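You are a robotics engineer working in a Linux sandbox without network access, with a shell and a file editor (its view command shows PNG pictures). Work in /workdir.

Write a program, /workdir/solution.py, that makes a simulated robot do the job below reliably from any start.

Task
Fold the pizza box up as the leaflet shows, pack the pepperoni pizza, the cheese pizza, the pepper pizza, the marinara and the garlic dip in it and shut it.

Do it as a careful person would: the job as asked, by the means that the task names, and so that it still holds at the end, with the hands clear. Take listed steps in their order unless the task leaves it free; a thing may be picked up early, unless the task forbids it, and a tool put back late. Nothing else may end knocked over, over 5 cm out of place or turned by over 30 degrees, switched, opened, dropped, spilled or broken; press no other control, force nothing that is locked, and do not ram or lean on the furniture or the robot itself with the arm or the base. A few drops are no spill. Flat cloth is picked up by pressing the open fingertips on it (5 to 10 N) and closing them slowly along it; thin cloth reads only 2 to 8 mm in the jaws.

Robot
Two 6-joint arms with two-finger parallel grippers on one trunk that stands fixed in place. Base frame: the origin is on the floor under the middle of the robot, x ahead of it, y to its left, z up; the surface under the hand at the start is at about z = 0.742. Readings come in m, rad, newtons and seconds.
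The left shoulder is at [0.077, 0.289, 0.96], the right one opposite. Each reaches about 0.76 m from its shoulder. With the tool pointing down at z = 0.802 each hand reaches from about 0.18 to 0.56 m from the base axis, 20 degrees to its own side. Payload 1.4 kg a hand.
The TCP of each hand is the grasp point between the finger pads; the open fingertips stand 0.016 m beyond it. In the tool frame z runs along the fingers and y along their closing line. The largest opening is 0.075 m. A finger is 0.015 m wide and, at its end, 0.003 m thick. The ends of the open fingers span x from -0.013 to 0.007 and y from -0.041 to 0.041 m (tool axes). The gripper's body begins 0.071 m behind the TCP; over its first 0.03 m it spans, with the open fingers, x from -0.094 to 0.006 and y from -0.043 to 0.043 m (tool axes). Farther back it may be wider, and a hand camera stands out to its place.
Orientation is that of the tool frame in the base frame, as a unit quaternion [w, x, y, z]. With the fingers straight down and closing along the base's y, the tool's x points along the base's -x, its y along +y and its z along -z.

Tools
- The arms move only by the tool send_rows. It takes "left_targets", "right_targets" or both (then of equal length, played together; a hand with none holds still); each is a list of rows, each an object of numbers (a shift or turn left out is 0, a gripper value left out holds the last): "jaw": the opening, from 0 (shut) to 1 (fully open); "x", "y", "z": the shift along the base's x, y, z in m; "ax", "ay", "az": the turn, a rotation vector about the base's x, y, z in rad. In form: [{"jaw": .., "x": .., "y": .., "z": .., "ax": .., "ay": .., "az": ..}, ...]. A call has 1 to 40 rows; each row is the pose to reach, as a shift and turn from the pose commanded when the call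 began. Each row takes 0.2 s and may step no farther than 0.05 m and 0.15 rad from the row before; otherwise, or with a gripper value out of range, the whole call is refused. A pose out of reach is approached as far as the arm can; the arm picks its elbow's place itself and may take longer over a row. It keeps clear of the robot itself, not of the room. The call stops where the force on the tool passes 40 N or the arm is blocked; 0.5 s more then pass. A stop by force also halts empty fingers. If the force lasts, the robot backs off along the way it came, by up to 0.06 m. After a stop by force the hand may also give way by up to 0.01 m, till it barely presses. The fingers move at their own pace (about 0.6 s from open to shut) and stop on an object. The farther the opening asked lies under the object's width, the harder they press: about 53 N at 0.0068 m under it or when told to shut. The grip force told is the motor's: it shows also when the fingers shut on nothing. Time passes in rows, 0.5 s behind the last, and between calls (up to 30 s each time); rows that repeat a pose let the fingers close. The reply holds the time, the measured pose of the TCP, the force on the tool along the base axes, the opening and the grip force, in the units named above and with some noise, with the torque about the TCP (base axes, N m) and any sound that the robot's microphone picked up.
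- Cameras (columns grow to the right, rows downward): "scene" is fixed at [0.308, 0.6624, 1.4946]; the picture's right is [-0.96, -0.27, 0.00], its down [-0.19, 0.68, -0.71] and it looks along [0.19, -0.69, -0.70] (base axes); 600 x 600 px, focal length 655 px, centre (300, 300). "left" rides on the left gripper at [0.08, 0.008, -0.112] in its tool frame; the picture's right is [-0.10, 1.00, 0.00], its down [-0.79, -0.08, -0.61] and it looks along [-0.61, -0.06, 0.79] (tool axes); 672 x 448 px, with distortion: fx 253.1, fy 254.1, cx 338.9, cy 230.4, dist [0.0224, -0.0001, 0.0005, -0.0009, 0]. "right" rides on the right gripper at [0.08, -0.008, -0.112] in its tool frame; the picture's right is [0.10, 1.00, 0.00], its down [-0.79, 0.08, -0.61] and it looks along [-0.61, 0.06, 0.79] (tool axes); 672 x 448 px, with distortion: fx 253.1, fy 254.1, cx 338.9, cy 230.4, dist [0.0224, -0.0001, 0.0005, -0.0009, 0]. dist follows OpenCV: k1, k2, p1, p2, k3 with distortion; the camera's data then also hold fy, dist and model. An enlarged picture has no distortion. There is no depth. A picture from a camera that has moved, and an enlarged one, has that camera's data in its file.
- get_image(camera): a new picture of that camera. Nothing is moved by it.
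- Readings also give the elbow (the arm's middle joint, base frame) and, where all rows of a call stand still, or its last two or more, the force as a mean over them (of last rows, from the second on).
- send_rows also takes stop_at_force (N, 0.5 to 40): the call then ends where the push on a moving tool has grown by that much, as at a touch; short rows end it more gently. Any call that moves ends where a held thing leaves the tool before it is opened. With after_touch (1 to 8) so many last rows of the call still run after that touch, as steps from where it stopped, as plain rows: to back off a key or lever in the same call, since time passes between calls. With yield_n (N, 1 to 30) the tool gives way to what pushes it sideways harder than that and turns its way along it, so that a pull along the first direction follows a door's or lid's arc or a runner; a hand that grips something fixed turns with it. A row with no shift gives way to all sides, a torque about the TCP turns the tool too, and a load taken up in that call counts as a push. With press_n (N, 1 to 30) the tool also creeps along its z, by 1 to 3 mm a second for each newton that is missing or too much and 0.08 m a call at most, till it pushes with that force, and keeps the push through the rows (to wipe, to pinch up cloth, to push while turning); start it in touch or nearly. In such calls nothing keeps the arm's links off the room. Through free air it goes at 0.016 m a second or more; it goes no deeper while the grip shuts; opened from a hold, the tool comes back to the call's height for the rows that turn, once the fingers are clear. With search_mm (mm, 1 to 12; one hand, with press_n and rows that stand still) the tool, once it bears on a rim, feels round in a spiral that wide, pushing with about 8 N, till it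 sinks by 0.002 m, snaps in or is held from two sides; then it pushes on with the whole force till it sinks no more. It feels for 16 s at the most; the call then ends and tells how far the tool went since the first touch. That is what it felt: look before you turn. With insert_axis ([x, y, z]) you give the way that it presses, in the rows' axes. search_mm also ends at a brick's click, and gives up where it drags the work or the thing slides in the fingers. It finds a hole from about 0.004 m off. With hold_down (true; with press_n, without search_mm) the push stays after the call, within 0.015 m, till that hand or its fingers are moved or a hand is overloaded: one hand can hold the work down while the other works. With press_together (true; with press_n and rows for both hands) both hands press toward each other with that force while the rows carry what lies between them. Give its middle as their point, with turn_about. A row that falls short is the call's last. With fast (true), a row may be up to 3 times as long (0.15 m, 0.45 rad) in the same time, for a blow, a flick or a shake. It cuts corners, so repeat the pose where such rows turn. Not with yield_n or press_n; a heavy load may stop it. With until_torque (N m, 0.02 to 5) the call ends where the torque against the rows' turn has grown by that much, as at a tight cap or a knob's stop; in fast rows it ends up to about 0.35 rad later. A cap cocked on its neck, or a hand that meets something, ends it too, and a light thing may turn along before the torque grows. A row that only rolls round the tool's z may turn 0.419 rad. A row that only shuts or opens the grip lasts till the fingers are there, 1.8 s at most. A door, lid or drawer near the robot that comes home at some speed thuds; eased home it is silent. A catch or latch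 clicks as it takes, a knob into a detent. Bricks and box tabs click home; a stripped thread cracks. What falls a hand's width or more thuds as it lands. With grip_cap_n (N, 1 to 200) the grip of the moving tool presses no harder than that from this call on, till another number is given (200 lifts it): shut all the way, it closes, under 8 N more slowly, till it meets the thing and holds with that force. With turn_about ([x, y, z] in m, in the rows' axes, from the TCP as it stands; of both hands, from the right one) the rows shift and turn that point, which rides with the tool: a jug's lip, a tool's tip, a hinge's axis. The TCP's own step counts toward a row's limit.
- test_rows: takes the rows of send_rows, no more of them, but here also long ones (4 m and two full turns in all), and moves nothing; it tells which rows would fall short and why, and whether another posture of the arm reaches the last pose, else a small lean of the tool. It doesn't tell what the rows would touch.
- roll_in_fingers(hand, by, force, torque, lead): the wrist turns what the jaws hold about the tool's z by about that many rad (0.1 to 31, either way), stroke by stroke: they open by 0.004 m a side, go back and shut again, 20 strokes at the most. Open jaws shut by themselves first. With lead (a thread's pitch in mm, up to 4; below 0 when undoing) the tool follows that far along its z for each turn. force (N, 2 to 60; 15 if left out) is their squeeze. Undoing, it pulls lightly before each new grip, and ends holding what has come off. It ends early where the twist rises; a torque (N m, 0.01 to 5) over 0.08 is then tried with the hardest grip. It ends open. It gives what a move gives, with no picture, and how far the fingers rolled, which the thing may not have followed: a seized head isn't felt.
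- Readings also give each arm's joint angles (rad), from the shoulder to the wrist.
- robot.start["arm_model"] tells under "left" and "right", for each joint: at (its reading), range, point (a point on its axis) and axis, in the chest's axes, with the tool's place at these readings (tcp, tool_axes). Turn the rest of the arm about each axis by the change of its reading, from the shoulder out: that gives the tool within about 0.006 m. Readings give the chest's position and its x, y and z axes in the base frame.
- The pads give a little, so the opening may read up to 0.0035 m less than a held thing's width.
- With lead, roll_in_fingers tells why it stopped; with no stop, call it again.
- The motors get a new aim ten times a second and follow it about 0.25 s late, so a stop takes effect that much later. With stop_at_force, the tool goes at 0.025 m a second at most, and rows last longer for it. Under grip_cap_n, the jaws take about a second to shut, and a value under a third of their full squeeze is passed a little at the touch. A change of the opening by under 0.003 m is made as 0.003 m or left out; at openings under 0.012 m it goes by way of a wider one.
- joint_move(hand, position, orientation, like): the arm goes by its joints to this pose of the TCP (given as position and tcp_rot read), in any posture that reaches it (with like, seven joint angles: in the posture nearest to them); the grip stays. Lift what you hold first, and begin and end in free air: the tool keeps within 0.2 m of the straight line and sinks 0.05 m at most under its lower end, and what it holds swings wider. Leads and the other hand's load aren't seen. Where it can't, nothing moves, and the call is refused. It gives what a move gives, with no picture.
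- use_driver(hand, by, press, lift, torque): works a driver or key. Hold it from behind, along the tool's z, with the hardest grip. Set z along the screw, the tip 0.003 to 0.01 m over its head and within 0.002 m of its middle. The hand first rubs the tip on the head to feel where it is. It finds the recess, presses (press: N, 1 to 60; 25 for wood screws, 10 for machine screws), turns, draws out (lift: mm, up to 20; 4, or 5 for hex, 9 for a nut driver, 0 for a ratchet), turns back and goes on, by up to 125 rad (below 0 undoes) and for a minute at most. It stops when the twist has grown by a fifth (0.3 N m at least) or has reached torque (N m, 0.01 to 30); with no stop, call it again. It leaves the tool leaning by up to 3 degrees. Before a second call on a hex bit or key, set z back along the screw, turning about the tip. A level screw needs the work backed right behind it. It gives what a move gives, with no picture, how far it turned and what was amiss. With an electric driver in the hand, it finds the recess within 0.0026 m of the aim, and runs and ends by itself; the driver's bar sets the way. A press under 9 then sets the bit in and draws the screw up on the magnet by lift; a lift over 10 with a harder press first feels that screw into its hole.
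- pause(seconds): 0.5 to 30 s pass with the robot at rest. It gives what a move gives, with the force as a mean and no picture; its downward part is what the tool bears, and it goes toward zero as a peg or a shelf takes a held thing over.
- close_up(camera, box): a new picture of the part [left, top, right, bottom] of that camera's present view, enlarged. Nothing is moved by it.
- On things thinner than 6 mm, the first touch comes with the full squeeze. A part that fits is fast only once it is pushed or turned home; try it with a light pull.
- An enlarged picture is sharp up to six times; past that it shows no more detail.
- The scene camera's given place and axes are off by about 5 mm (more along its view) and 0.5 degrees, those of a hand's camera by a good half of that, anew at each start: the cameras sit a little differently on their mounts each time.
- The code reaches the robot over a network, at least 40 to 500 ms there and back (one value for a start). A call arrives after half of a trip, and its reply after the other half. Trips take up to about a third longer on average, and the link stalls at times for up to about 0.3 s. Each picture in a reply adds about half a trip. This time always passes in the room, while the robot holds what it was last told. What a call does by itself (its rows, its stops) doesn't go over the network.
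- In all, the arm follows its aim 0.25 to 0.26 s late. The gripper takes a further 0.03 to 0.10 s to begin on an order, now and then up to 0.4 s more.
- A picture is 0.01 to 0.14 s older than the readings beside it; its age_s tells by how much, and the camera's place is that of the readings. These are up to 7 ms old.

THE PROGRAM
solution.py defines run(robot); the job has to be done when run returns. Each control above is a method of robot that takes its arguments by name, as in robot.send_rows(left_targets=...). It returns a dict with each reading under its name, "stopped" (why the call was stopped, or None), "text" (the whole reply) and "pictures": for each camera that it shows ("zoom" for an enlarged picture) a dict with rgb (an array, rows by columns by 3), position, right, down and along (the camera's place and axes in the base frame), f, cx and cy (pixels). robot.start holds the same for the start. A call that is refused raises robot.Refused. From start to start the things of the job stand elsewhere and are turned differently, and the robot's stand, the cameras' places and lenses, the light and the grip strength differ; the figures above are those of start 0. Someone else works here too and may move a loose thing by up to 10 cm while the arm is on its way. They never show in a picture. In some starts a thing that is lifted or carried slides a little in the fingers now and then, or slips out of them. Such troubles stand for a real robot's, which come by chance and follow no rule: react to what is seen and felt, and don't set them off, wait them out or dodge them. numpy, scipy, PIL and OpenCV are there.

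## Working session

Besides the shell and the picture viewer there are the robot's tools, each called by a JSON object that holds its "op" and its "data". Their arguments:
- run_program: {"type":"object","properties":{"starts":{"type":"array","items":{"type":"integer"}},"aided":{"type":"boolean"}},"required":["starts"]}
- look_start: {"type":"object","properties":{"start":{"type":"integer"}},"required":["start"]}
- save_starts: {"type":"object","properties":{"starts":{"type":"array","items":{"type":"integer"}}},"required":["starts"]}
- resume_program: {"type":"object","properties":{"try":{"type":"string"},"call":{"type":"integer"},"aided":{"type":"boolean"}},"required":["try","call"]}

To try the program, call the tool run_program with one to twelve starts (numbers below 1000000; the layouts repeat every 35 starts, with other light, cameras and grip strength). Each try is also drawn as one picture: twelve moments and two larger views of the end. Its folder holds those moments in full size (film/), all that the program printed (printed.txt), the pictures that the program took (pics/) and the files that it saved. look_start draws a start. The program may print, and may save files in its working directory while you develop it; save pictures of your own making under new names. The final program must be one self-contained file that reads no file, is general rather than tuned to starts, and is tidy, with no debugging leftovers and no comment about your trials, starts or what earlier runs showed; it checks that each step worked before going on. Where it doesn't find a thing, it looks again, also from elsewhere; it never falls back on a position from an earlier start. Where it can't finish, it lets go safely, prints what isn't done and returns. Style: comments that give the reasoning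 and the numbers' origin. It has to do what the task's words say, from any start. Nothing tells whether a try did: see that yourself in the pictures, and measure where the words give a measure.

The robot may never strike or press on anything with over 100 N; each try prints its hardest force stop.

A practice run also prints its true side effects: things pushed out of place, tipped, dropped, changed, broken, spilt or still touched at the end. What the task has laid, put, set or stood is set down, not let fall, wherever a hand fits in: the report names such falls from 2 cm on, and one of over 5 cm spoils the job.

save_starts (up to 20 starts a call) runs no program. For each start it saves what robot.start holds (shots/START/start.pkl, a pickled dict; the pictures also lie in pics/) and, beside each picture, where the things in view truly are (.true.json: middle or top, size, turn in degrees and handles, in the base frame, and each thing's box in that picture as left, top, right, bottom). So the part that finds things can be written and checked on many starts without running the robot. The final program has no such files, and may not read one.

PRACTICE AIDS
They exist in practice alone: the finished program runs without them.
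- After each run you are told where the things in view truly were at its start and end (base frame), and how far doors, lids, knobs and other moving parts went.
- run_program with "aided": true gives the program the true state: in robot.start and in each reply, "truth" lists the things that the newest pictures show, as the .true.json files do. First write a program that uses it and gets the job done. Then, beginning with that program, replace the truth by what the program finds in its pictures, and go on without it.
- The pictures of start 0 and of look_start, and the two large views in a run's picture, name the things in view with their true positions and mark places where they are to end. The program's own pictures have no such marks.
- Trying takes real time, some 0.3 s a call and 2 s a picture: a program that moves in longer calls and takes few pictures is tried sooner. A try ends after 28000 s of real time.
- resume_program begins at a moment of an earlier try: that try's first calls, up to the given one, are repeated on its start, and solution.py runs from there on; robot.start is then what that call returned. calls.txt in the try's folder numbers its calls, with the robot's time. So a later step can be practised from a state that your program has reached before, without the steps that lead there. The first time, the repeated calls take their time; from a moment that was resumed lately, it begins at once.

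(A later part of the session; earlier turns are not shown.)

```bash
cd /workdir && sed -n 1,495p src/08_motion.py
```

```text
# ---------------------------------------------------------------------------------------------
# Moving. The joints are springs with friction, so the command has to lead the wanted path by
# the friction's dead band, and a push is made by leading it farther still.
# ---------------------------------------------------------------------------------------------

OPEN = 75.0
DOWN = np.diag([-1.0, 1.0, -1.0])    # fingers down, closing along y, camera toward the robot
DEAD_BAND = np.radians([0.26, 0.62, 0.56, 0.37, 0.3, 0.41])    # lag of each joint in free moves
STIFFNESS = np.array([80.0, 80, 80, 10, 10, 10])               # N m per rad
LONGEST_LEAD = np.radians(21)    # a joint that lags by 30 degrees counts as blocked
OTHER = {"left": "right", "right": "left"}
# Spots of the blank where one hand may pin it to the table while the other one works.
ON_BASE = mirrored([(-25, 35), (5, 30), (20, 35), (30, 35), (28, 18)])
ANYWHERE = mirrored([(-150, 70), (-105, 75), (0, 30), (105, 70), (170, 105), (235, 105)])

# One pose on a path: the tool's true pose, the opening, the fingertips' push (N) and twist (N m),
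# whether the jaws squeeze what holds them that far apart, the crease angles that differ by then,
# and the corners of what is carried, in the tool frame.
NO_PUSH = np.zeros(6)
Step = namedtuple("Step", "tool gap push squeeze folds load", defaults=[NO_PUSH, False, {}, np.zeros((0, 3))])


def fingers_at(frame, point, rotation=np.eye(3), gap=0.0, push=(0, 0, 0), **more):
    """The step that has the middle of the fingertips at a point of a frame, turned from straight down."""
    return Step(frame @ pose(point, rotation @ DOWN) @ pose(-TIP), gap, np.r_[frame[:3, :3] @ push, 0, 0, 0], **more)


def leaning(bearing, lean):
    """The turn that swings the fingertips from straight down toward a bearing."""
    return rz(bearing) @ ry(-lean) @ rz(-bearing)


def drawn_back(step, distance):
    return step._replace(tool=step.tool @ pose((0, 0, -distance)), push=NO_PUSH)


def raised(step, height):
    return step._replace(tool=pose((0, 0, height)) @ step.tool, push=NO_PUSH)


def bearing_on(step, point, force):
    """The step with a push and twist that amount to this force at a point of what is held."""
    return step._replace(push=np.r_[force, np.cross(point - apply(step.tool, TIP), force) / 1000])


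def blend(first, last, share):
    return last._replace(tool=between(first.tool, last.tool, share), gap=first.gap + share * (last.gap - first.gap),
                         push=first.push + share * (last.push - first.push))


def rows_between(first, last, speed):
    """How many rows of 0.2 s it takes; a radian counts as 200 mm and a newton as 2 mm."""
    way = max(np.linalg.norm(last.tool[:3, 3] - first.tool[:3, 3]), abs(last.gap - first.gap) / 2,
              200 * np.linalg.norm(rotvec(last.tool[:3, :3] @ first.tool[:3, :3].T)),
              2 * np.linalg.norm(last.push - first.push))
    return max(1, int(np.ceil(way / min(0.2 * speed, 28))))


def lead_for(chain, joints, push):
    """By how much the joints have to be commanded ahead to push so."""
    tool, points, axes = chain.forward(joints)
    lead = (np.cross(axes, apply(tool, TIP) - points) @ push[:3] / 1000 + axes @ push[3:]) / STIFFNESS
    return lead / max(1, np.abs(lead).max() / LONGEST_LEAD)


class Trouble(Exception):
    """A step of the job didn't work."""


class Arm:
    """Turns paths of the true tool into the rows of one hand."""

    def __init__(self, hand, belief):
        self.hand, self.belief, self.chain = hand, belief, belief.chains[hand]
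        self.step = Step(belief.tool(hand), belief.gap(hand))
        self.squeeze_to = 0.0    # the opening that is ordered for the rest of the present squeeze
        self.take_over()

    def take_over(self):
        """Go on from where the arm is."""
        self.command = read_pose(self.belief.reading, self.hand)
        self.joints = self.belief.joints(self.hand)
        self.heading = np.zeros(6)    # from -1 to 1: the way that each joint last went
        self.step = self.step._replace(tool=self.belief.tool(self.hand), push=NO_PUSH)

    def aimed(self):
        """The present step, with the tool where the newest calibration puts it."""
        return self.step._replace(tool=self.belief.tool_at(self.hand, self.joints), folds={})

    def advance(self, step):
        """The pose to command for the next step."""
        joints = self.belief.joints_for(self.hand, step.tool)
        self.heading = np.clip(self.heading + (joints - self.joints) / np.radians(0.15), -1, 1)
        self.joints, self.step = joints, step
        lead = self.heading * DEAD_BAND + lead_for(self.chain, joints, step.push)
        return self.chain.forward(self.chain.within(joints + lead))[0]

    def error(self):
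        """From the joints to where they should be."""
        return self.joints - self.belief.joints(self.hand)

    def amend(self, share):
        """The robot doesn't tell its command, and changes it where a row falls short: infer it from the error."""
        self.command = self.chain.forward(self.chain.solve(self.command) - share * self.error())[0]

    def lag(self):
        """From the fingertips to where they should be."""
        return apply(self.step.tool, TIP) - apply(self.belief.tool(self.hand), TIP)

    def push_for(self, shift):
        """The push that bends the arm by this much at the fingertips."""
        tool, points, axes = self.chain.forward(self.joints)
        levers = np.cross(axes, apply(tool, TIP) - points)
        return np.linalg.solve(levers.T / STIFFNESS @ levers / 1000 + 0.5 * np.eye(3), shift)

    def rows(self, steps):
        """The rows for these steps, and the commands from before the first to after the last."""
        origin, rows, commands = self.command, [], [self.command]
        for step in steps:
            target = self.advance(step)
            size = max(np.linalg.norm(target[:3, 3] - self.command[:3, 3]) / 49,    # a row's limits
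                       np.linalg.norm(rotvec(target[:3, :3] @ self.command[:3, :3].T)) / 0.148)
            self.command = between(self.command, target, 1 / max(size, 1))
            self.squeeze_to *= step.squeeze
            values = np.r_[(self.command[:3, 3] - origin[:3, 3]) / 1000, rotvec(self.command[:3, :3] @ origin[:3, :3].T),
                           np.clip((self.squeeze_to if step.squeeze else step.gap) / OPEN, 0, 1)]
            rows.append(dict(zip(("x", "y", "z", "ax", "ay", "az", "jaw"), values.tolist())))
            commands.append(self.command)
        return rows, commands


class Planner:
    """Rates the paths of one hand by the room that they leave."""

    # The robot refuses to bring a hand nearer to its trunk than this.
    TRUNK = staticmethod(distance_to([(np.eye(4), block((-200, -450, 0), (168, 450, 868)))]
                                     + [(pose((60, y, 0)), block((-85, -85, 0), (85, 85, 1020))) for y in (300, -300)]))

    def __init__(self, cell, hand, touching=(), other_joints=(None,)):
        self.belief, self.hand, self.chain = cell.belief, hand, cell.belief.chains[hand]
        self.other = distance_to([part for joints in other_joints for part in self.belief.arm_solids(OTHER[hand], joints)])
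        self.clutter = distance_to(cell.clutter(any(name in FOOD for name in touching)))
        self.things = cell.tall_things() + [(place, solid(FOOD[name].corners)) for name, place in cell.food.items() if name not in touching]
        self.things += [(self.belief.box, block((-200, -200, 0), (300, 200, 215)))] * cell.lost    # its lid may stand anywhere
        self.apart = np.array([name not in touching for name in PANELS])
        self.boxes, self.postures = {}, {}

    def joints(self, step):
        key = step.tool.tobytes()
        if key not in self.postures:
            self.postures[key] = self.belief.joints_for(self.hand, step.tool)
        return self.postures[key]

    def card(self, folds):
        """The distance to the panels and other things that are not to be touched, and the points of the panels' edges."""
        key = tuple((name, np.asarray(value).tobytes()) for name, value in folds.items())
        if key not in self.boxes:
            solids = itertools.compress(zip(self.belief.panels(folds).values(), PANEL_SOLIDS), self.apart)
            self.boxes[key] = distance_to([*solids, *self.things]), self.belief.edges(folds)[self.apart[EDGE_PANEL]]
        return self.boxes[key]

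    def cost(self, step, wanted=5.0):
        """0 where there is room on all sides; it grows with the square of what is lacking."""
        joints = self.joints(step)
        local = hand_points(step.gap)
        points = apply(step.tool, local)
        _, _, elbow, wrist, motor, _ = self.chain.forward(joints)[1]
        links = np.r_[np.linspace(elbow, wrist, 6), [motor]]
        robot = min(self.TRUNK(points), self.TRUNK(links) - 45, self.other(points) - 15, self.other(links) - 60)
        if np.linalg.norm(step.push) > 8:    # the robot goes by the commanded pose
            commanded = self.chain.forward(joints + lead_for(self.chain, joints, step.push))[0]
            robot = min(robot, max(self.TRUNK(apply(commanded, local)), 0.5))
        to_panels, edges = self.card(step.folds)
        card = min(to_panels(np.r_[points, apply(step.tool, step.load)]), to_panels(links) - 38, distance_to(hand_solids(step.tool, step.gap))(edges))
        table = points[local[:, 2] < -10, 2].min() - self.belief["box"][2]
        shortfalls = (wanted - card, wanted - table, (15 - robot) / 5, 3 * (2 - robot), (wanted - self.clutter(points)) / 4)
        return np.sum(np.maximum(shortfalls, 0) ** 2)

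    def rating(self, dislike, make, wanted, gather):
        """Ever sharper lower bounds of a path's cost: the joints' room comes first, as it is quickly told."""
        steps, room, worst = sum(make(), []), np.inf, 0
        for step in (steps[0], *steps[:0:-1]):
            room = min(room, self.chain.room(self.joints(step)))
            cost = dislike + max(8 - room, 0) ** 2 / 4 if room > 1.5 else np.inf
            yield cost
        for step in steps:
            worst = gather((worst, self.cost(step, wanted)))
            yield cost + worst

    def best(self, options, wanted=5.0, gather=max, limit=np.inf):
        """Of (dislike, function that makes a path's parts), the least sum of dislike and cost, and that function."""
        queue = sorted((dislike, number, make, self.rating(dislike, make, wanted, gather))
                       for number, (dislike, make) in enumerate(options))
        while queue and queue[0][0] < limit:
            bound, number, make, rating = heapq.heappop(queue)
            higher = next((cost for cost in rating if cost > bound), None)
            if higher is None:
                return bound, make
            heapq.heappush(queue, (higher, number, make, rating))
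        return np.inf, None


def nearer_hand(point):
    return "left" if point[1] > -40 else "right"


def just(*parts):
    """The function that makes a path of these parts."""
    return lambda: parts


class Cell:
    """The robot with what it knows of the table."""

    TABLE_GUESS = 742.0    # from the task; the true height is found by the cameras
    TOO_TIGHT = 100.0      # the cost of a path that cuts 5 mm into the card

    def __init__(self, robot):
        self.robot = robot
        self.belief = Belief(robot.start, {hand: Chain(robot.start, hand) for hand in HANDS})
        self.belief.state[self.belief.part["box"][:3]] = 380, 0, self.TABLE_GUESS    # the middle of the arms' reach
        self.arms = {hand: Arm(hand, self.belief) for hand in HANDS}
        self.scene = View("scene", robot.start["pictures"]["scene"])
        self.clicks, self.last_moved, self.lost = 0, None, False
        self.lane = None    # the blank's first pose: the strip of table along it is known to be clear
        self.farthest = None    # the greatest x and y at which food has been seen
        self.loose, self.packed = {}, {}    # where food last lay outside the box, and where it lies in the box's frame

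    def clutter(self, among_food):
        """Beside the lane lie other things, none taller than the box's walls."""
        sides = ((165, -5 if among_food else 30), (-655, 50))
        return [(self.lane, block((-300, y, -50), (500, y + 500, height))) for y, height in sides]

    def tall_things(self):
        """The leaflet may stand right behind the food, leaning back, and other things to the left of it."""
        if self.farthest is None:
            return []
        corner = pose((*self.farthest, self.belief["box"][2]))
        return [(corner @ pose((55, 0, 0), ry(20)), block((0, -150, -20), (300, 400, 350))),
                *((corner, block((-600, left, -20), (100, 500, height))) for left, height in ((55, 38), (145, 75)))]

    @property
    def food(self):
        return {**self.loose, **{name: self.belief.box @ place for name, place in self.packed.items()}}

    def put_food(self, name, place):
        inside = inverse(self.belief.box) @ place
        if np.all(np.abs(inside[:3, 3]) < (HALF_X, HALF_Y, 30)):
            self.packed[name] = inside
        else:
            self.loose[name] = place
            self.packed.pop(name, None)
            self.farthest = place[:2, 3] if self.farthest is None else np.maximum(self.farthest, place[:2, 3] - 4)

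    def call(self, control, **arguments):
        reply = self.belief.reading = getattr(self.robot, control)(**arguments)
        self.clicks += " ".join(re.findall(r"heard:.*", reply["text"])).count("click")
        return reply

    def move(self, hand, steps, speed=120, rest=0, **options):
        """Take a hand through a list of steps at about this speed (mm/s), then rest so many rows."""
        arm, fine, self.last_moved = self.arms[hand], [], hand
        for first, last in zip([arm.aimed(), *steps], steps):
            count = rows_between(first, last, speed)
            fine += [blend(first, last, (row + 1) / count) for row in range(count)]
        fine += fine[-1:] * rest
        if min(arm.chain.room(self.belief.joints_for(hand, step.tool)) for step in fine) < -3:
            raise Trouble(f"a path is out of the {hand} arm's reach")
        while fine:
            rows, commands = arm.rows(fine[:40])
            reply = self.call("send_rows", **{hand + "_targets": rows}, **options)
            done = len(rows)
            barred = re.search(r"row (\d+): the arm would meet.*?short by ([\d.]+) m", reply["text"])
            if reply["stopped"]:
                arm.take_over()
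                row = re.search(r"row (\d+)", reply["stopped"])
                # Card that turns between the jaws lets them close, which the robot takes for a loss.
                if not (row and "left the tool" in reply["stopped"]):
                    raise Trouble(reply["stopped"])
                done = max(1, int(row[1]))
            elif barred:    # the robot keeps clear of itself, and ends the call there
                done = int(barred[1])
                way = np.linalg.norm((commands[done] - commands[done - 1])[:3, 3])
                arm.command = between(commands[done], commands[done - 1], min(1000 * float(barred[2]) / max(way, 1), 1))
            elif f"row {done}:" in reply["text"]:
                arm.amend(1)
            fine = fine[done:]

    def settle(self, hand, steps, speed=60):
        """Go to each of these steps in free air as exactly as the joints' friction allows."""
        arm = self.arms[hand]
        for step in steps:
            self.move(hand, [step], speed, rest=1)
            for _ in range(4):
                askew = rotvec(step.tool[:3, :3] @ self.belief.tool(hand)[:3, :3].T)
                if np.linalg.norm(arm.lag()) < 2.5 and np.linalg.norm(askew) < np.radians(0.7):
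                    break
                arm.amend(0.6)
                self.move(hand, [step], rest=1)

    def work(self, hand, steps, stride=6, most=12, **options):
        """Go through steps against an unknown resistance, adding the push that the lag calls for."""
        arm, extra = self.arms[hand], np.zeros(6)
        for first, last in zip([arm.aimed(), *steps], steps):
            count = int(np.ceil(np.linalg.norm(last.tool[:3, 3] - first.tool[:3, 3]) / stride + 0.1))
            for row in range(count):
                step = blend(first, last, (row + 1) / count)
                for _ in range(3):
                    self.move(hand, [step._replace(push=step.push + extra)], speed=50, **options)
                    extra[:3] += 0.7 * arm.push_for(arm.lag())
                    extra *= most / max(np.linalg.norm(extra), most)
                    if np.linalg.norm(arm.lag()) < 4:
                        break
            show(self,hand,f'work {arm.step.push[:3]}')    # DEV

    def go(self, hand, goal):
        """Take a hand through free air, along its joints, leaning the arm back as far as is needed."""
        arm, belief = self.arms[hand], self.belief
        first, last = (arm.chain.within(joints, 0.03, 27) for joints in (arm.joints, belief.joints_for(hand, goal.tool)))

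        def way(lift, spread):
            swerve = np.radians([-spread, -lift, 0, 0, 0, 0])
            corners = [first, first + swerve * (0, 1, 1, 1, 1, 1), (first + last) / 2 + swerve,
                       last + swerve * (0, 1, 1, 1, 1, 1), last]
            path = [joints for a, b in zip(corners, corners[1:])
                    for joints in np.linspace(a, b, 1 + int(np.ceil(np.linalg.norm((b - a) * (2, 2, 2, 1, 1, 1)) / 0.1)))[1:]]
            return [[goal._replace(tool=belief.tool_at(hand, joints), folds={}) for joints in [first, *path]]]

        options = [(0.1 * (lift + spread), partial(way, lift, spread)) for lift in (0, 6, 12, 20, 30, 42) for spread in (0, 20)]
        _, make = Planner(self, hand).best(options, wanted=15, gather=sum)
        if make is None:
            raise Trouble(f"the {hand} arm finds no way")
        self.move(hand, make()[0][-4:0:-3][::-1] + [goal], rest=1)
        arm.amend(1 if np.abs(arm.error()).max() > np.radians(1) else 0.3)

    def parking(self, hand):
        side = 1 if hand == "left" else -1
        return fingers_at(np.eye(4), (330, side * 380, self.TABLE_GUESS + 170), ry(-15), gap=40)

    def lift_off(self, hand):
        step = self.arms[hand].aimed()
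        self.move(hand, [raised(step, 0), raised(step, 65)], speed=70)

    def park(self, hand):
        step, goal = self.arms[hand].aimed(), self.parking(hand)
        if step.push.any():    # it holds the box for the other hand, which came last and goes first
            self.park(OTHER[hand])
            self.lift_off(hand)
        if np.linalg.norm(step.tool[:3, 3] - goal.tool[:3, 3]) > 40:
            self.go(hand, goal)

    def let_go(self):
        """After trouble, hands that are down at the work ease off, open up, back away and rise over the walls, the holding one last."""
        for hand in sorted(HANDS, key=lambda hand: hand != self.last_moved):
            step = Step(self.belief.tool(hand), min(self.belief.gap(hand) + 25 * self.arms[hand].step.squeeze, OPEN))
            back, table = drawn_back(step, 60), self.belief["box"][2]
            if apply(step.tool, TIP)[2] < table + 120:
                with contextlib.suppress(Trouble):
                    self.move(hand, [step, back], speed=50)
                    self.move(hand, [raised(back, max(table + 80 - apply(back.tool, TIP)[2], 0))], speed=50)

    def hold_path(self, spot, bearing, lean, heading, work):
        """Shut fingers pin this spot of the box to the table, while the other hand takes the steps of its work."""
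        step = fingers_at(self.belief.box, spot, rz(bearing) @ ry(-lean) @ rz(heading), push=(0, 0, -20))
        height = apply(self.belief.box, spot)[2] + CARD / 2 - apply(step.tool, hand_points(0))[:, 2].min()
        step = step._replace(tool=raised(step, height).tool)
        return [raised(step, 65)], [raised(step, 0), step], [step._replace(folds=other.folds) for other in work]

    def choose_hold(self, hand, spots, parts, limit):
        """The cost and the best way to pin the box down, clear of the other hand's path."""
        belief, work = self.belief, [step for part in parts for step in part[::-4]]
        frames = panel_poses(belief.angles)
        level = [name for name, frame in frames.items()
                 if np.abs(apply(frame, [(x, y, 0) for x, y in PANELS[name][3]])[:, 2]).max() < 6]
        spots = [apply(frames[name], (*spot, 0)) for spot in spots for name in level if outside(name, np.array(spot)) < 0]
        options = [(lean / 20, partial(self.hold_path, spot, bearing, lean, heading, work)) for spot, bearing, lean, heading
                   in itertools.product(spots, range(-150, 151, 30), (15, 30, 45, 58), range(-180, 180, 45))]
        planner = Planner(self, hand, level, [belief.joints_for(OTHER[hand], step.tool) for step in work])
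        return planner.best(options, 10, limit=limit)

    def choose(self, options, touching=(), hands=HANDS, held=(), limit=TOO_TIGHT):
        """The cost, hand and path that are best, the other hand being parked or holding the box down.

        The options are in one list for both hands or in a list for each.
        """
        best = np.inf, None, None, None
        for hand in hands:
            parked = self.belief.joints_for(OTHER[hand], self.parking(OTHER[hand]).tool)
            cost, make = Planner(self, hand, touching, [parked]).best(options[hand] if hand in options else options, limit=limit)
            more, hold = self.choose_hold(OTHER[hand], held, make(), limit - cost) if held and make else (0, None)
            if cost + more < limit:
                limit, best = cost + more, (cost + more, hand, make, hold)
        return best

    def reach_for(self, options, touching=(), hands=HANDS, held=()):
        """Go to the start of the best path and look. Gives the hand and the function that makes the path."""
        unmoved = False
        for _ in range(4):
            cost, hand, make, hold = self.choose(options, touching, hands, held)
            if make is None:
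                raise Trouble("no arm can get there")
            note('chose',hand,f'{cost:.1f}',make.func.__name__,brief(make.args[1:]),hold and hold.args[0])    # DEV
            place, other = self.belief["box"][:2], OTHER[hand]
            self.park(hand if hold else other)
            there = not hold or self.arrive(other, hold()[0][0], place, unmoved)
            if hold and there:
                self.move(other, hold()[1], speed=50)
            if there and self.arrive(hand, make()[0][0], place, unmoved):
                return hand, make
            self.belief.box_may_slide(8)
            self.inspect(hand)
            unmoved = np.linalg.norm(self.belief["box"][:2] - place) < 8
        raise Trouble("the box doesn't stay in its place")

    def arrive(self, hand, step, place, lenient):
        """Go to a step near the box, and tell whether the box is still in its place.

        The arm's errors change with its posture, so a box that hasn't moved can seem a centimetre off.
        """
        self.go(hand, step)
        self.belief.box_may_slide(2)
        if not self.belief.see_box(self.picture(hand), 0.6):
            return lenient
        return np.linalg.norm(self.belief["box"][:2] - place) < (16 if lenient else 8)

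    def check_pinch(self, hand):
        if not 1 < self.belief.gap(hand) < 9:
            raise Trouble(f"the {hand} hand has missed the card")

    def wait(self, seconds):
        while seconds > 0:
            self.call("pause", seconds=float(np.clip(seconds, 0.5, 30)))
            seconds -= 30

    def picture(self, camera):
        return View(camera, self.robot.get_image(camera=camera)["pictures"][camera])

    def close_up(self, point, radius):
        """The scene camera's enlarged picture of a ball round a point."""
        scene = self.scene
        local = apply(inverse(scene.stated), point)
        half = min(scene.focal[0] * radius / local[2], scene.size[0] / 2)
        middle = np.clip(scene.project(local), half, scene.size - half)
        box = [int(value) for value in (*(middle - half), *(middle + half))]
        return View("scene", self.robot.close_up(camera="scene", box=box)["pictures"]["zoom"])

    def view_of(self, hand, point, distance, heading):
        """A hand camera's picture of a point, from as steeply above as the arm allows."""
        # The point is to show in the half of the picture that the gripper leaves free.
        camera, sight, options = (80, 0, -112), ry(-24)[:, 2], []
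        distances = (distance, distance + 50, distance + 100) if self.lost else (distance,)
        for twist, bearing, lean, distance in itertools.product(range(-90, 91, 30), range(-180, 180, 45), (5, 18, 32, 48), distances):
            rotation = leaning(bearing, lean) @ rz(twist) @ DOWN
            step = Step(pose(point - rotation @ (distance * sight + camera), rotation), OPEN)
            slant = np.degrees(np.arccos(-rotation[2] @ sight))
            if slant < 58:
                options.append((slant / 9.5 + abs(twist - heading) / 20, just([step])))
        _, make = Planner(self, hand).best(options, wanted=20, limit=300)
        if make is None:
            raise Trouble(f"the {hand} hand finds no place to look from")
        self.go(hand, make()[0][0])
        return self.picture(hand)

    def inspect(self, hand, views=1):
        """Look at the box from one place after another, till so many views have shown it and all its creases are known.

        From one place alone, a flap can look the same at two angles.
        """
        belief = self.belief
        for _ in range(2):
            seen = 0
            for heading in (90, 0, -60, 40):
                self.park(OTHER[hand])
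                points = belief.edges({})
                if seen and belief.vague():
                    points = np.r_[points[carried_edges(*belief.vague())], [belief["box"][:3]]]
                with contextlib.suppress(Trouble):
                    view = self.view_of(hand, (points.min(0) + points.max(0)) / 2, 290, heading)
                    seen += belief.see_box(view) or not seen and find_box(belief, view)
                self.lost = not seen
                if seen >= views and not belief.vague():
                    break
                hand = nearer_hand(belief["box"])
            if seen:
                return
            self.park(hand)
            self.lost = not find_box(belief, self.picture("scene"))
        raise Trouble("the box isn't to be found")

    def tip(self, hand, finger=0):
        """Where a fingertip is in the box's frame."""
        tip = TIP + (0, finger * self.belief.gap(hand) / 2, 0)
        return apply(inverse(self.belief.box) @ self.belief.tool(hand), tip)
```

```bash
cd /workdir && cat src/11_lid.py
```

```text
# ---------------------------------------------------------------------------------------------
# The lid. It takes about 1 N, and so does sliding the box, so the other hand always holds against.
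# ---------------------------------------------------------------------------------------------

def lid_step(belief, side, rotation, radius, back, lid, force=0.0, spare=0.0):
    """Shut fingers that reach in from one side and touch the lid's outer face, so far from its crease."""
    folds = {"back": back, "lid": lid}
    panel = belief.panel("lid", folds)
    frame = pose(apply(panel, (HALF_X + WALL + radius, side * 60, 0)), belief.box[:3, :3])
    step = fingers_at(frame, (0, 0, 0), rotation, folds=folds)
    points = apply(inverse(panel) @ step.tool, hand_points(0))
    depth = points[side * points[:, 1] < HALF_Y, 2].max() + CARD / 2 + spare
    return step._replace(tool=pose(-depth * panel[:3, 2]) @ step.tool, push=np.r_[force * panel[:3, 2], 0, 0, 0])


def raise_path(belief, side, rotation):
    """The finger comes down to the lid's crease as soon as there is room, so that the back wall's crease takes the bend."""
    def step(back, **more):
        return lid_step(belief, side, rotation, np.clip(62 / sin(max(back, 5)) - WALL, 0, 125), back, belief["lid"], **more)

    under, free = step(belief["back"], spare=12), step(50, spare=12)
    up = [step(back, force=2) for back in spaced(belief["back"], 90)]
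    return [drawn_back(under, 55), under], up, [step(75), step(60), free, drawn_back(free, 55)]


def raise_lid(cell):
    belief = cell.belief
    # On the right, the hand's camera would hang low among other things.
    options = {hand: [(abs(lean - 55) / 5 + abs(ahead) / 10 + 50 * (side < 0), partial(raise_path, belief, side, leaning(side * (ahead - 90), lean)))
                      for lean, ahead in itertools.product((45, 55, 62), (0, 15, 28, -20))]
               for hand, side in zip(HANDS, (1, -1))}
    hand, make = approach(cell, 320, 50, options, ("back", "lid", "left flap", "right flap"), held=ON_BASE)
    near, up, leave = make()
    cell.move(hand, near, speed=60)
    cell.work(hand, up, stride=12, most=8)
    cell.wait(SETTING)
    snap(cell,r=250)    # DEV
    cell.move(hand, leave, speed=70)
    belief.box_may_slide(4)
    belief.assume("back", 48, 10)
    belief.loosen("lid", 3)
    cell.inspect(hand)


def side_hold_path(belief, side, ahead, lean):
    """The slanted edges of the shut fingers lie across the top of a side wall, and draw it outward to let the lid's flap in."""
    point = apply(belief.box, (-51, side * HALF_Y, WALL))
    rotation = belief.box[:3, :3] @ rz(side * (ahead - 90)) @ ry(-lean) @ rz(180) @ DOWN
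    step = Step(pose(point, rotation) @ pose((16, 0, -4)), 0)
    return [raised(step, 50), raised(step, 5)], [bearing_on(step, point, belief.box[:3, :3] @ (0, 1.2 * side, -15))]


def backstop_path(belief, side, lean, heading, aside):
    """Shut fingers stand on the table and back the lid's crease, about in line with the finger that tucks the lip in."""
    rotation = rx(side * lean) @ rz(side * heading)
    points = (SHUT_FINGERS - TIP) @ (rotation @ DOWN).T
    lowest = points[:, 2].min()
    x, y, _ = min(points[points[:, 2] < lowest + WALL + CARD], key=lambda point: point[0] - point[2] / 20)
    step = fingers_at(belief.box, (HALF_X + 5 - x, side * (58 - aside) - y, -CARD / 2 - lowest), rotation, folds={"back": 93, "lid": 52})
    away = step._replace(tool=pose(12 * belief.box[:3, 0]) @ step.tool)
    return [raised(away, 75), raised(away, 10), raised(step, 5)], [bearing_on(step, apply(step.tool, TIP), (0, 0, -20))]


def astride_step(belief, side, lean, back, lid, radius, gap=OPEN - 1, roll=0.0, spare=0.0, force=0.0, tuck=0.0):
    """Open jaws that reach in from one side, with the rear finger on the lid's outer face so far from its crease.

    While the lid leans back, the hand is twisted along with it. A roll lowers the front finger.
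    """
    folds = {"back": back, "lid": lid}
    panel, twist = belief.panel("lid", folds), max(90 - back - lid, 0)
    rotation = belief.box[:3, :3] @ ry(-roll) @ rz(-side * 90) @ ry(-lean - (53 - lean) * twist / 50) @ rz(side * twist) @ DOWN
    tool = pose(apply(panel, (HALF_X + WALL + radius, side * 58, 0)), rotation) @ pose(-TIP - (0, side * gap / 2, 0))
    x, y, z = apply(inverse(panel) @ tool, (FINGER_POINTS + (0, gap / 2, 0)) * (1, side, 1)).T
    depth = z[(side * y < HALF_Y) & (x < HALF_X + WALL + LID + 2)].max() + CARD / 2 + spare
    depth += twist / 8    # the corner of a leaning lid meets the pad first
    return Step(pose(-depth * panel[:3, 2]) @ tool, gap, np.r_[force * panel[:3, 2] + tuck * belief.box[:3, 0], 0, 0, 0], folds=folds)


# The box and the back wall give way, so the lip ends about 10 degrees short of the aim. It passes
# the inner wall from 93 degrees on; where it has come down on the wall, it is bent farther.
TUCKS = (117, 126, 135)


def shut_path(belief, side, lean, back, lid, lip, tucked=TUCKS[0]):
    """The rear fingertip swings the lid over. The front one passes round the lip's edge, and then tucks the lip in."""
    step = partial(astride_step, belief, side, lean)

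    def on_lip(lid, lip, slack=0.0, **more):
        """The fingertips, 60 mm apart, close a triangle with the lid and 22 mm of the lip."""
        drop = math.degrees(math.asin(22 * sin(lip) / 60))
        return step(87, lid, LID + 22 * cos(lip) - 60 * cos(drop), 60 + slack, lid - 93 + drop, **more)

    behind, at_rest = step(back, lid, 100, spare=10), step(max(back, 47), max(lid, 20), 105, spare=12)
    swing = [step(*angles, radius, force=1) for *angles, radius in ((back, lid, 100), (70, lid + 5, 112), (88, 25, 118), (88, 50, 118))
             if sum(angles) >= back + lid]
    # The lip has to pass the inner wall while the lid is still 20 degrees open. It is let go
    # before the hand rolls back, or it would cling to the pad and lift the lid again.
    tuck = [on_lip(66, lip, force=1), on_lip(68, tucked, spare=2, force=1, tuck=3.3), on_lip(81, tucked, spare=2, force=1, tuck=3.3)]
    press = [on_lip(81, TUCKS[0], 13, force=1.5), step(87, 84, 82, roll=-2, force=2), step(87, 95, 90, roll=-9, force=2.5)]
    # A lid that sticks is let back to where it rests. Drawn off any sooner, the jaws would drag the box along.
    retreat = [step(88, 38, 118), step(70, max(lid, 28), 112), at_rest, drawn_back(at_rest, 65)]
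    return [drawn_back(behind, 65), behind], swing, [step(87, 66, 118, roll=-5, force=1)], tuck, press, retreat


def plan_shutting(cell, limit=Cell.TOO_TIGHT):
    """The cost, the hand that pushes, and what makes its path and the other hand's two."""
    belief, plans = cell.belief, [(np.inf, None, None, None, None)]
    angles = belief["back"], belief["lid"], np.clip(belief["lip"], 50, 67)
    for hand, side in zip(HANDS, (1, -1)):
        def beside(steps, touching, options):
            planner = Planner(cell, OTHER[hand], touching, [belief.joints_for(hand, step.tool) for step in steps])
            return planner.best(options, limit=limit)

        options = [(abs(lean - 49) / 5, partial(shut_path, belief, side, lean, *angles)) for lean in (39, 44, 49)]
        cost, _, push, _ = cell.choose(options, ("lid", "lip", hand + " flap"), [hand], limit=limit)
        if push:
            _, swing, lower, tuck, press, _ = push()
            more, hold = beside(swing, [OTHER[hand]], [(ahead / 15 + (40 - lean) / 4, partial(side_hold_path, belief, -side, ahead, lean))
                                                       for ahead, lean in itertools.product((0, 15, 30), (33, 40))])
            most, stop = beside(lower + tuck + press, (),
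                                [(lean / 15 + (aside / 12) ** 2, partial(backstop_path, belief, side, lean, heading, aside))
                                 for lean, heading, aside in itertools.product((5, 12, 20, 30), range(-90, 91, 15), (22, 33, 44))])
            plans.append((cost + more + most, hand, push, hold, stop))
    return min(plans, key=lambda plan: plan[0])


def push_lid(cell, hand, steps, stride, most=3.0):
    """Too gently to dent food that a flap might come down on. Card that rubs on card is given time."""
    cell.work(hand, steps, stride, most, grip_cap_n=20)
    for _ in range(3):
        snap(cell,cam=hand)    # DEV
        if cell.arms[hand].lag() @ unit(steps[-1].push[:3]) < 12:
            return
        cell.wait(SETTING)
        show(cell,hand,'waited')    # DEV
    raise Trouble("the lid is stuck")


def swing_over(cell, hand, push, hold, stop):
    """Swing the lid till its side flaps are in, and bring the holding hand round behind the box."""
    belief, other, place = cell.belief, OTHER[hand], cell.belief["box"][:2]
    (over, on), (near, swing, lower, _, _, retreat) = hold(), push()
    cell.move(other, over + on, speed=50, rest=2)
    cell.go(hand, near[0])
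    cell.settle(hand, near[:1])
    cell.move(hand, near, speed=60, rest=1)
    cell.arms[hand].amend(0.7)
    try:
        push_lid(cell, hand, swing, 30)
        cell.move(other, [over[1], drawn_back(over[1], 80)], speed=50)
        push_lid(cell, hand, lower, 15)
        for name, angle in lower[-1].folds.items():
            belief.assume(name, angle, 2)
        belief.box_may_slide(4)
        belief.see_box(cell.picture(hand), 0.6)
        cell.arrive(other, stop()[0][0], place, True)
        if np.linalg.norm(belief["box"][:2] - place) > 18:
            cell.park(other)
            raise Trouble("the box has slid away")
    except Trouble:
        cell.move(hand, retreat, speed=40)
        raise


def comes_down(cell, hand, steps, most):
    """Whether the lid follows these steps within two minutes; its flaps slide slowly."""
    push_lid(cell, hand, steps, 10, most)
    for _ in range(5):
        if cell.arms[hand].lag()[2] > -3.2:
            return True
        cell.wait(SETTING)
        show(cell,hand,'pressed')    # DEV
    return False


def tuck_in(cell, hand, push, stop):
    mark(cell,'swung')    # DEV
    other = OTHER[hand]
    (behind, down), (_, _, lower, _, press, _) = stop(), push()
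    cell.settle(other, behind[:1])
    cell.move(other, behind + down, speed=50, rest=2)
    show(cell,other,'stop')    # DEV
    try:
        for tucked in TUCKS:
            if tucked > TUCKS[0]:
                cell.move(hand, [raised(press[1], 4), raised(lower[0], 0)], speed=30)
                show(cell,hand,'eased')    # DEV
            inside = comes_down(cell, hand, push(tucked)[3], 4.5) or tucked == TUCKS[-1]
            if inside and comes_down(cell, hand, press, 3):
                break
        cell.wait(2 * SETTING)
        show(cell,hand,'pressed')    # DEV
    finally:
        cell.move(other, behind[::-1], speed=50)
        above = raised(press[-1]._replace(tool=cell.belief.tool(hand)), 12)
        cell.move(hand, [above], speed=10)
        snap(cell,cam=hand)    # DEV
        cell.move(hand, [drawn_back(above, 90)], speed=60)


def press_path(belief, rotation):
    step = fingers_at(belief.box, (-40, 0, WALL), rotation, push=(0, 0, -4))
    return [raised(step, 110), raised(step, 55)], [raised(step, 0), step]


def press_lid(cell):
    """For a lid that has its flaps in but stands ajar."""
    options = [(abs(lean) / 10, partial(press_path, cell.belief, ry(-lean))) for lean in (0, -10, 15, 30)]
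    hand, make = cell.reach_for(options, ("lid", "lip"))
    near, down = make()
    cell.move(hand, near + down, speed=30)
    cell.wait(2 * SETTING)
    cell.move(hand, (near + down)[::-1], speed=15)
    return hand


def see_lid(cell, hand):
    """From above, the open tray has the outline of a shut box. It is told by the food that shows."""
    belief = cell.belief

    def assume(angles, spread):
        for name, angle in zip(("back", "lid", "lip"), angles):
            belief.assume(name, angle, spread)

    sprung_open, shut = (52, 38, 62), (87, 92, 86)
    assume(sprung_open, 15)
    belief.box_may_slide(6)
    cell.lost = True
    cell.park(OTHER[hand])
    view = cell.view_of(hand, apply(belief.box, (-30, 0, WALL)), 290, 0)
    keep(cell,view)    # DEV
    if len(find_food(belief, view, cell.food, belief["box"], 130)) < 2:    # one might be the print on the lid
        assume(shut, 3)
        if belief.see_box(view, 0.6) or find_box(belief, view):
            cell.lost = False
            return
        assume(sprung_open, 15)
    cell.inspect(hand)


def shut_lid(cell, attempt):
    belief = cell.belief
    if belief["back"] + belief["lid"] > 163 and belief["lip"] > 78:
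        see_lid(cell, press_lid(cell))
        return
    places = [in_lane(cell, x, yaw) for x in (350, 325, 375) for yaw in (20, 10, 0, 30, -20)]
    make_room(cell, places, partial(plan_shutting, cell), 60)
    cost, hand, push, hold, stop = plan_shutting(cell)
    note('shut',cost,hand,[brief(m.args[1:]) for m in (push,hold,stop) if m])    # DEV
    if cost > cell.TOO_TIGHT:
        raise Trouble("the arms have no room to shut the lid")
    cell.park(hand)
    if not cell.arrive(OTHER[hand], hold()[0][0], belief["box"][:2], True):
        raise Trouble("the box has moved")
    try:
        swing_over(cell, hand, push, hold, stop)
        tuck_in(cell, hand, push, stop)
    except Trouble:
        cell.let_go()
        raise
    finally:
        see_lid(cell, hand)
```

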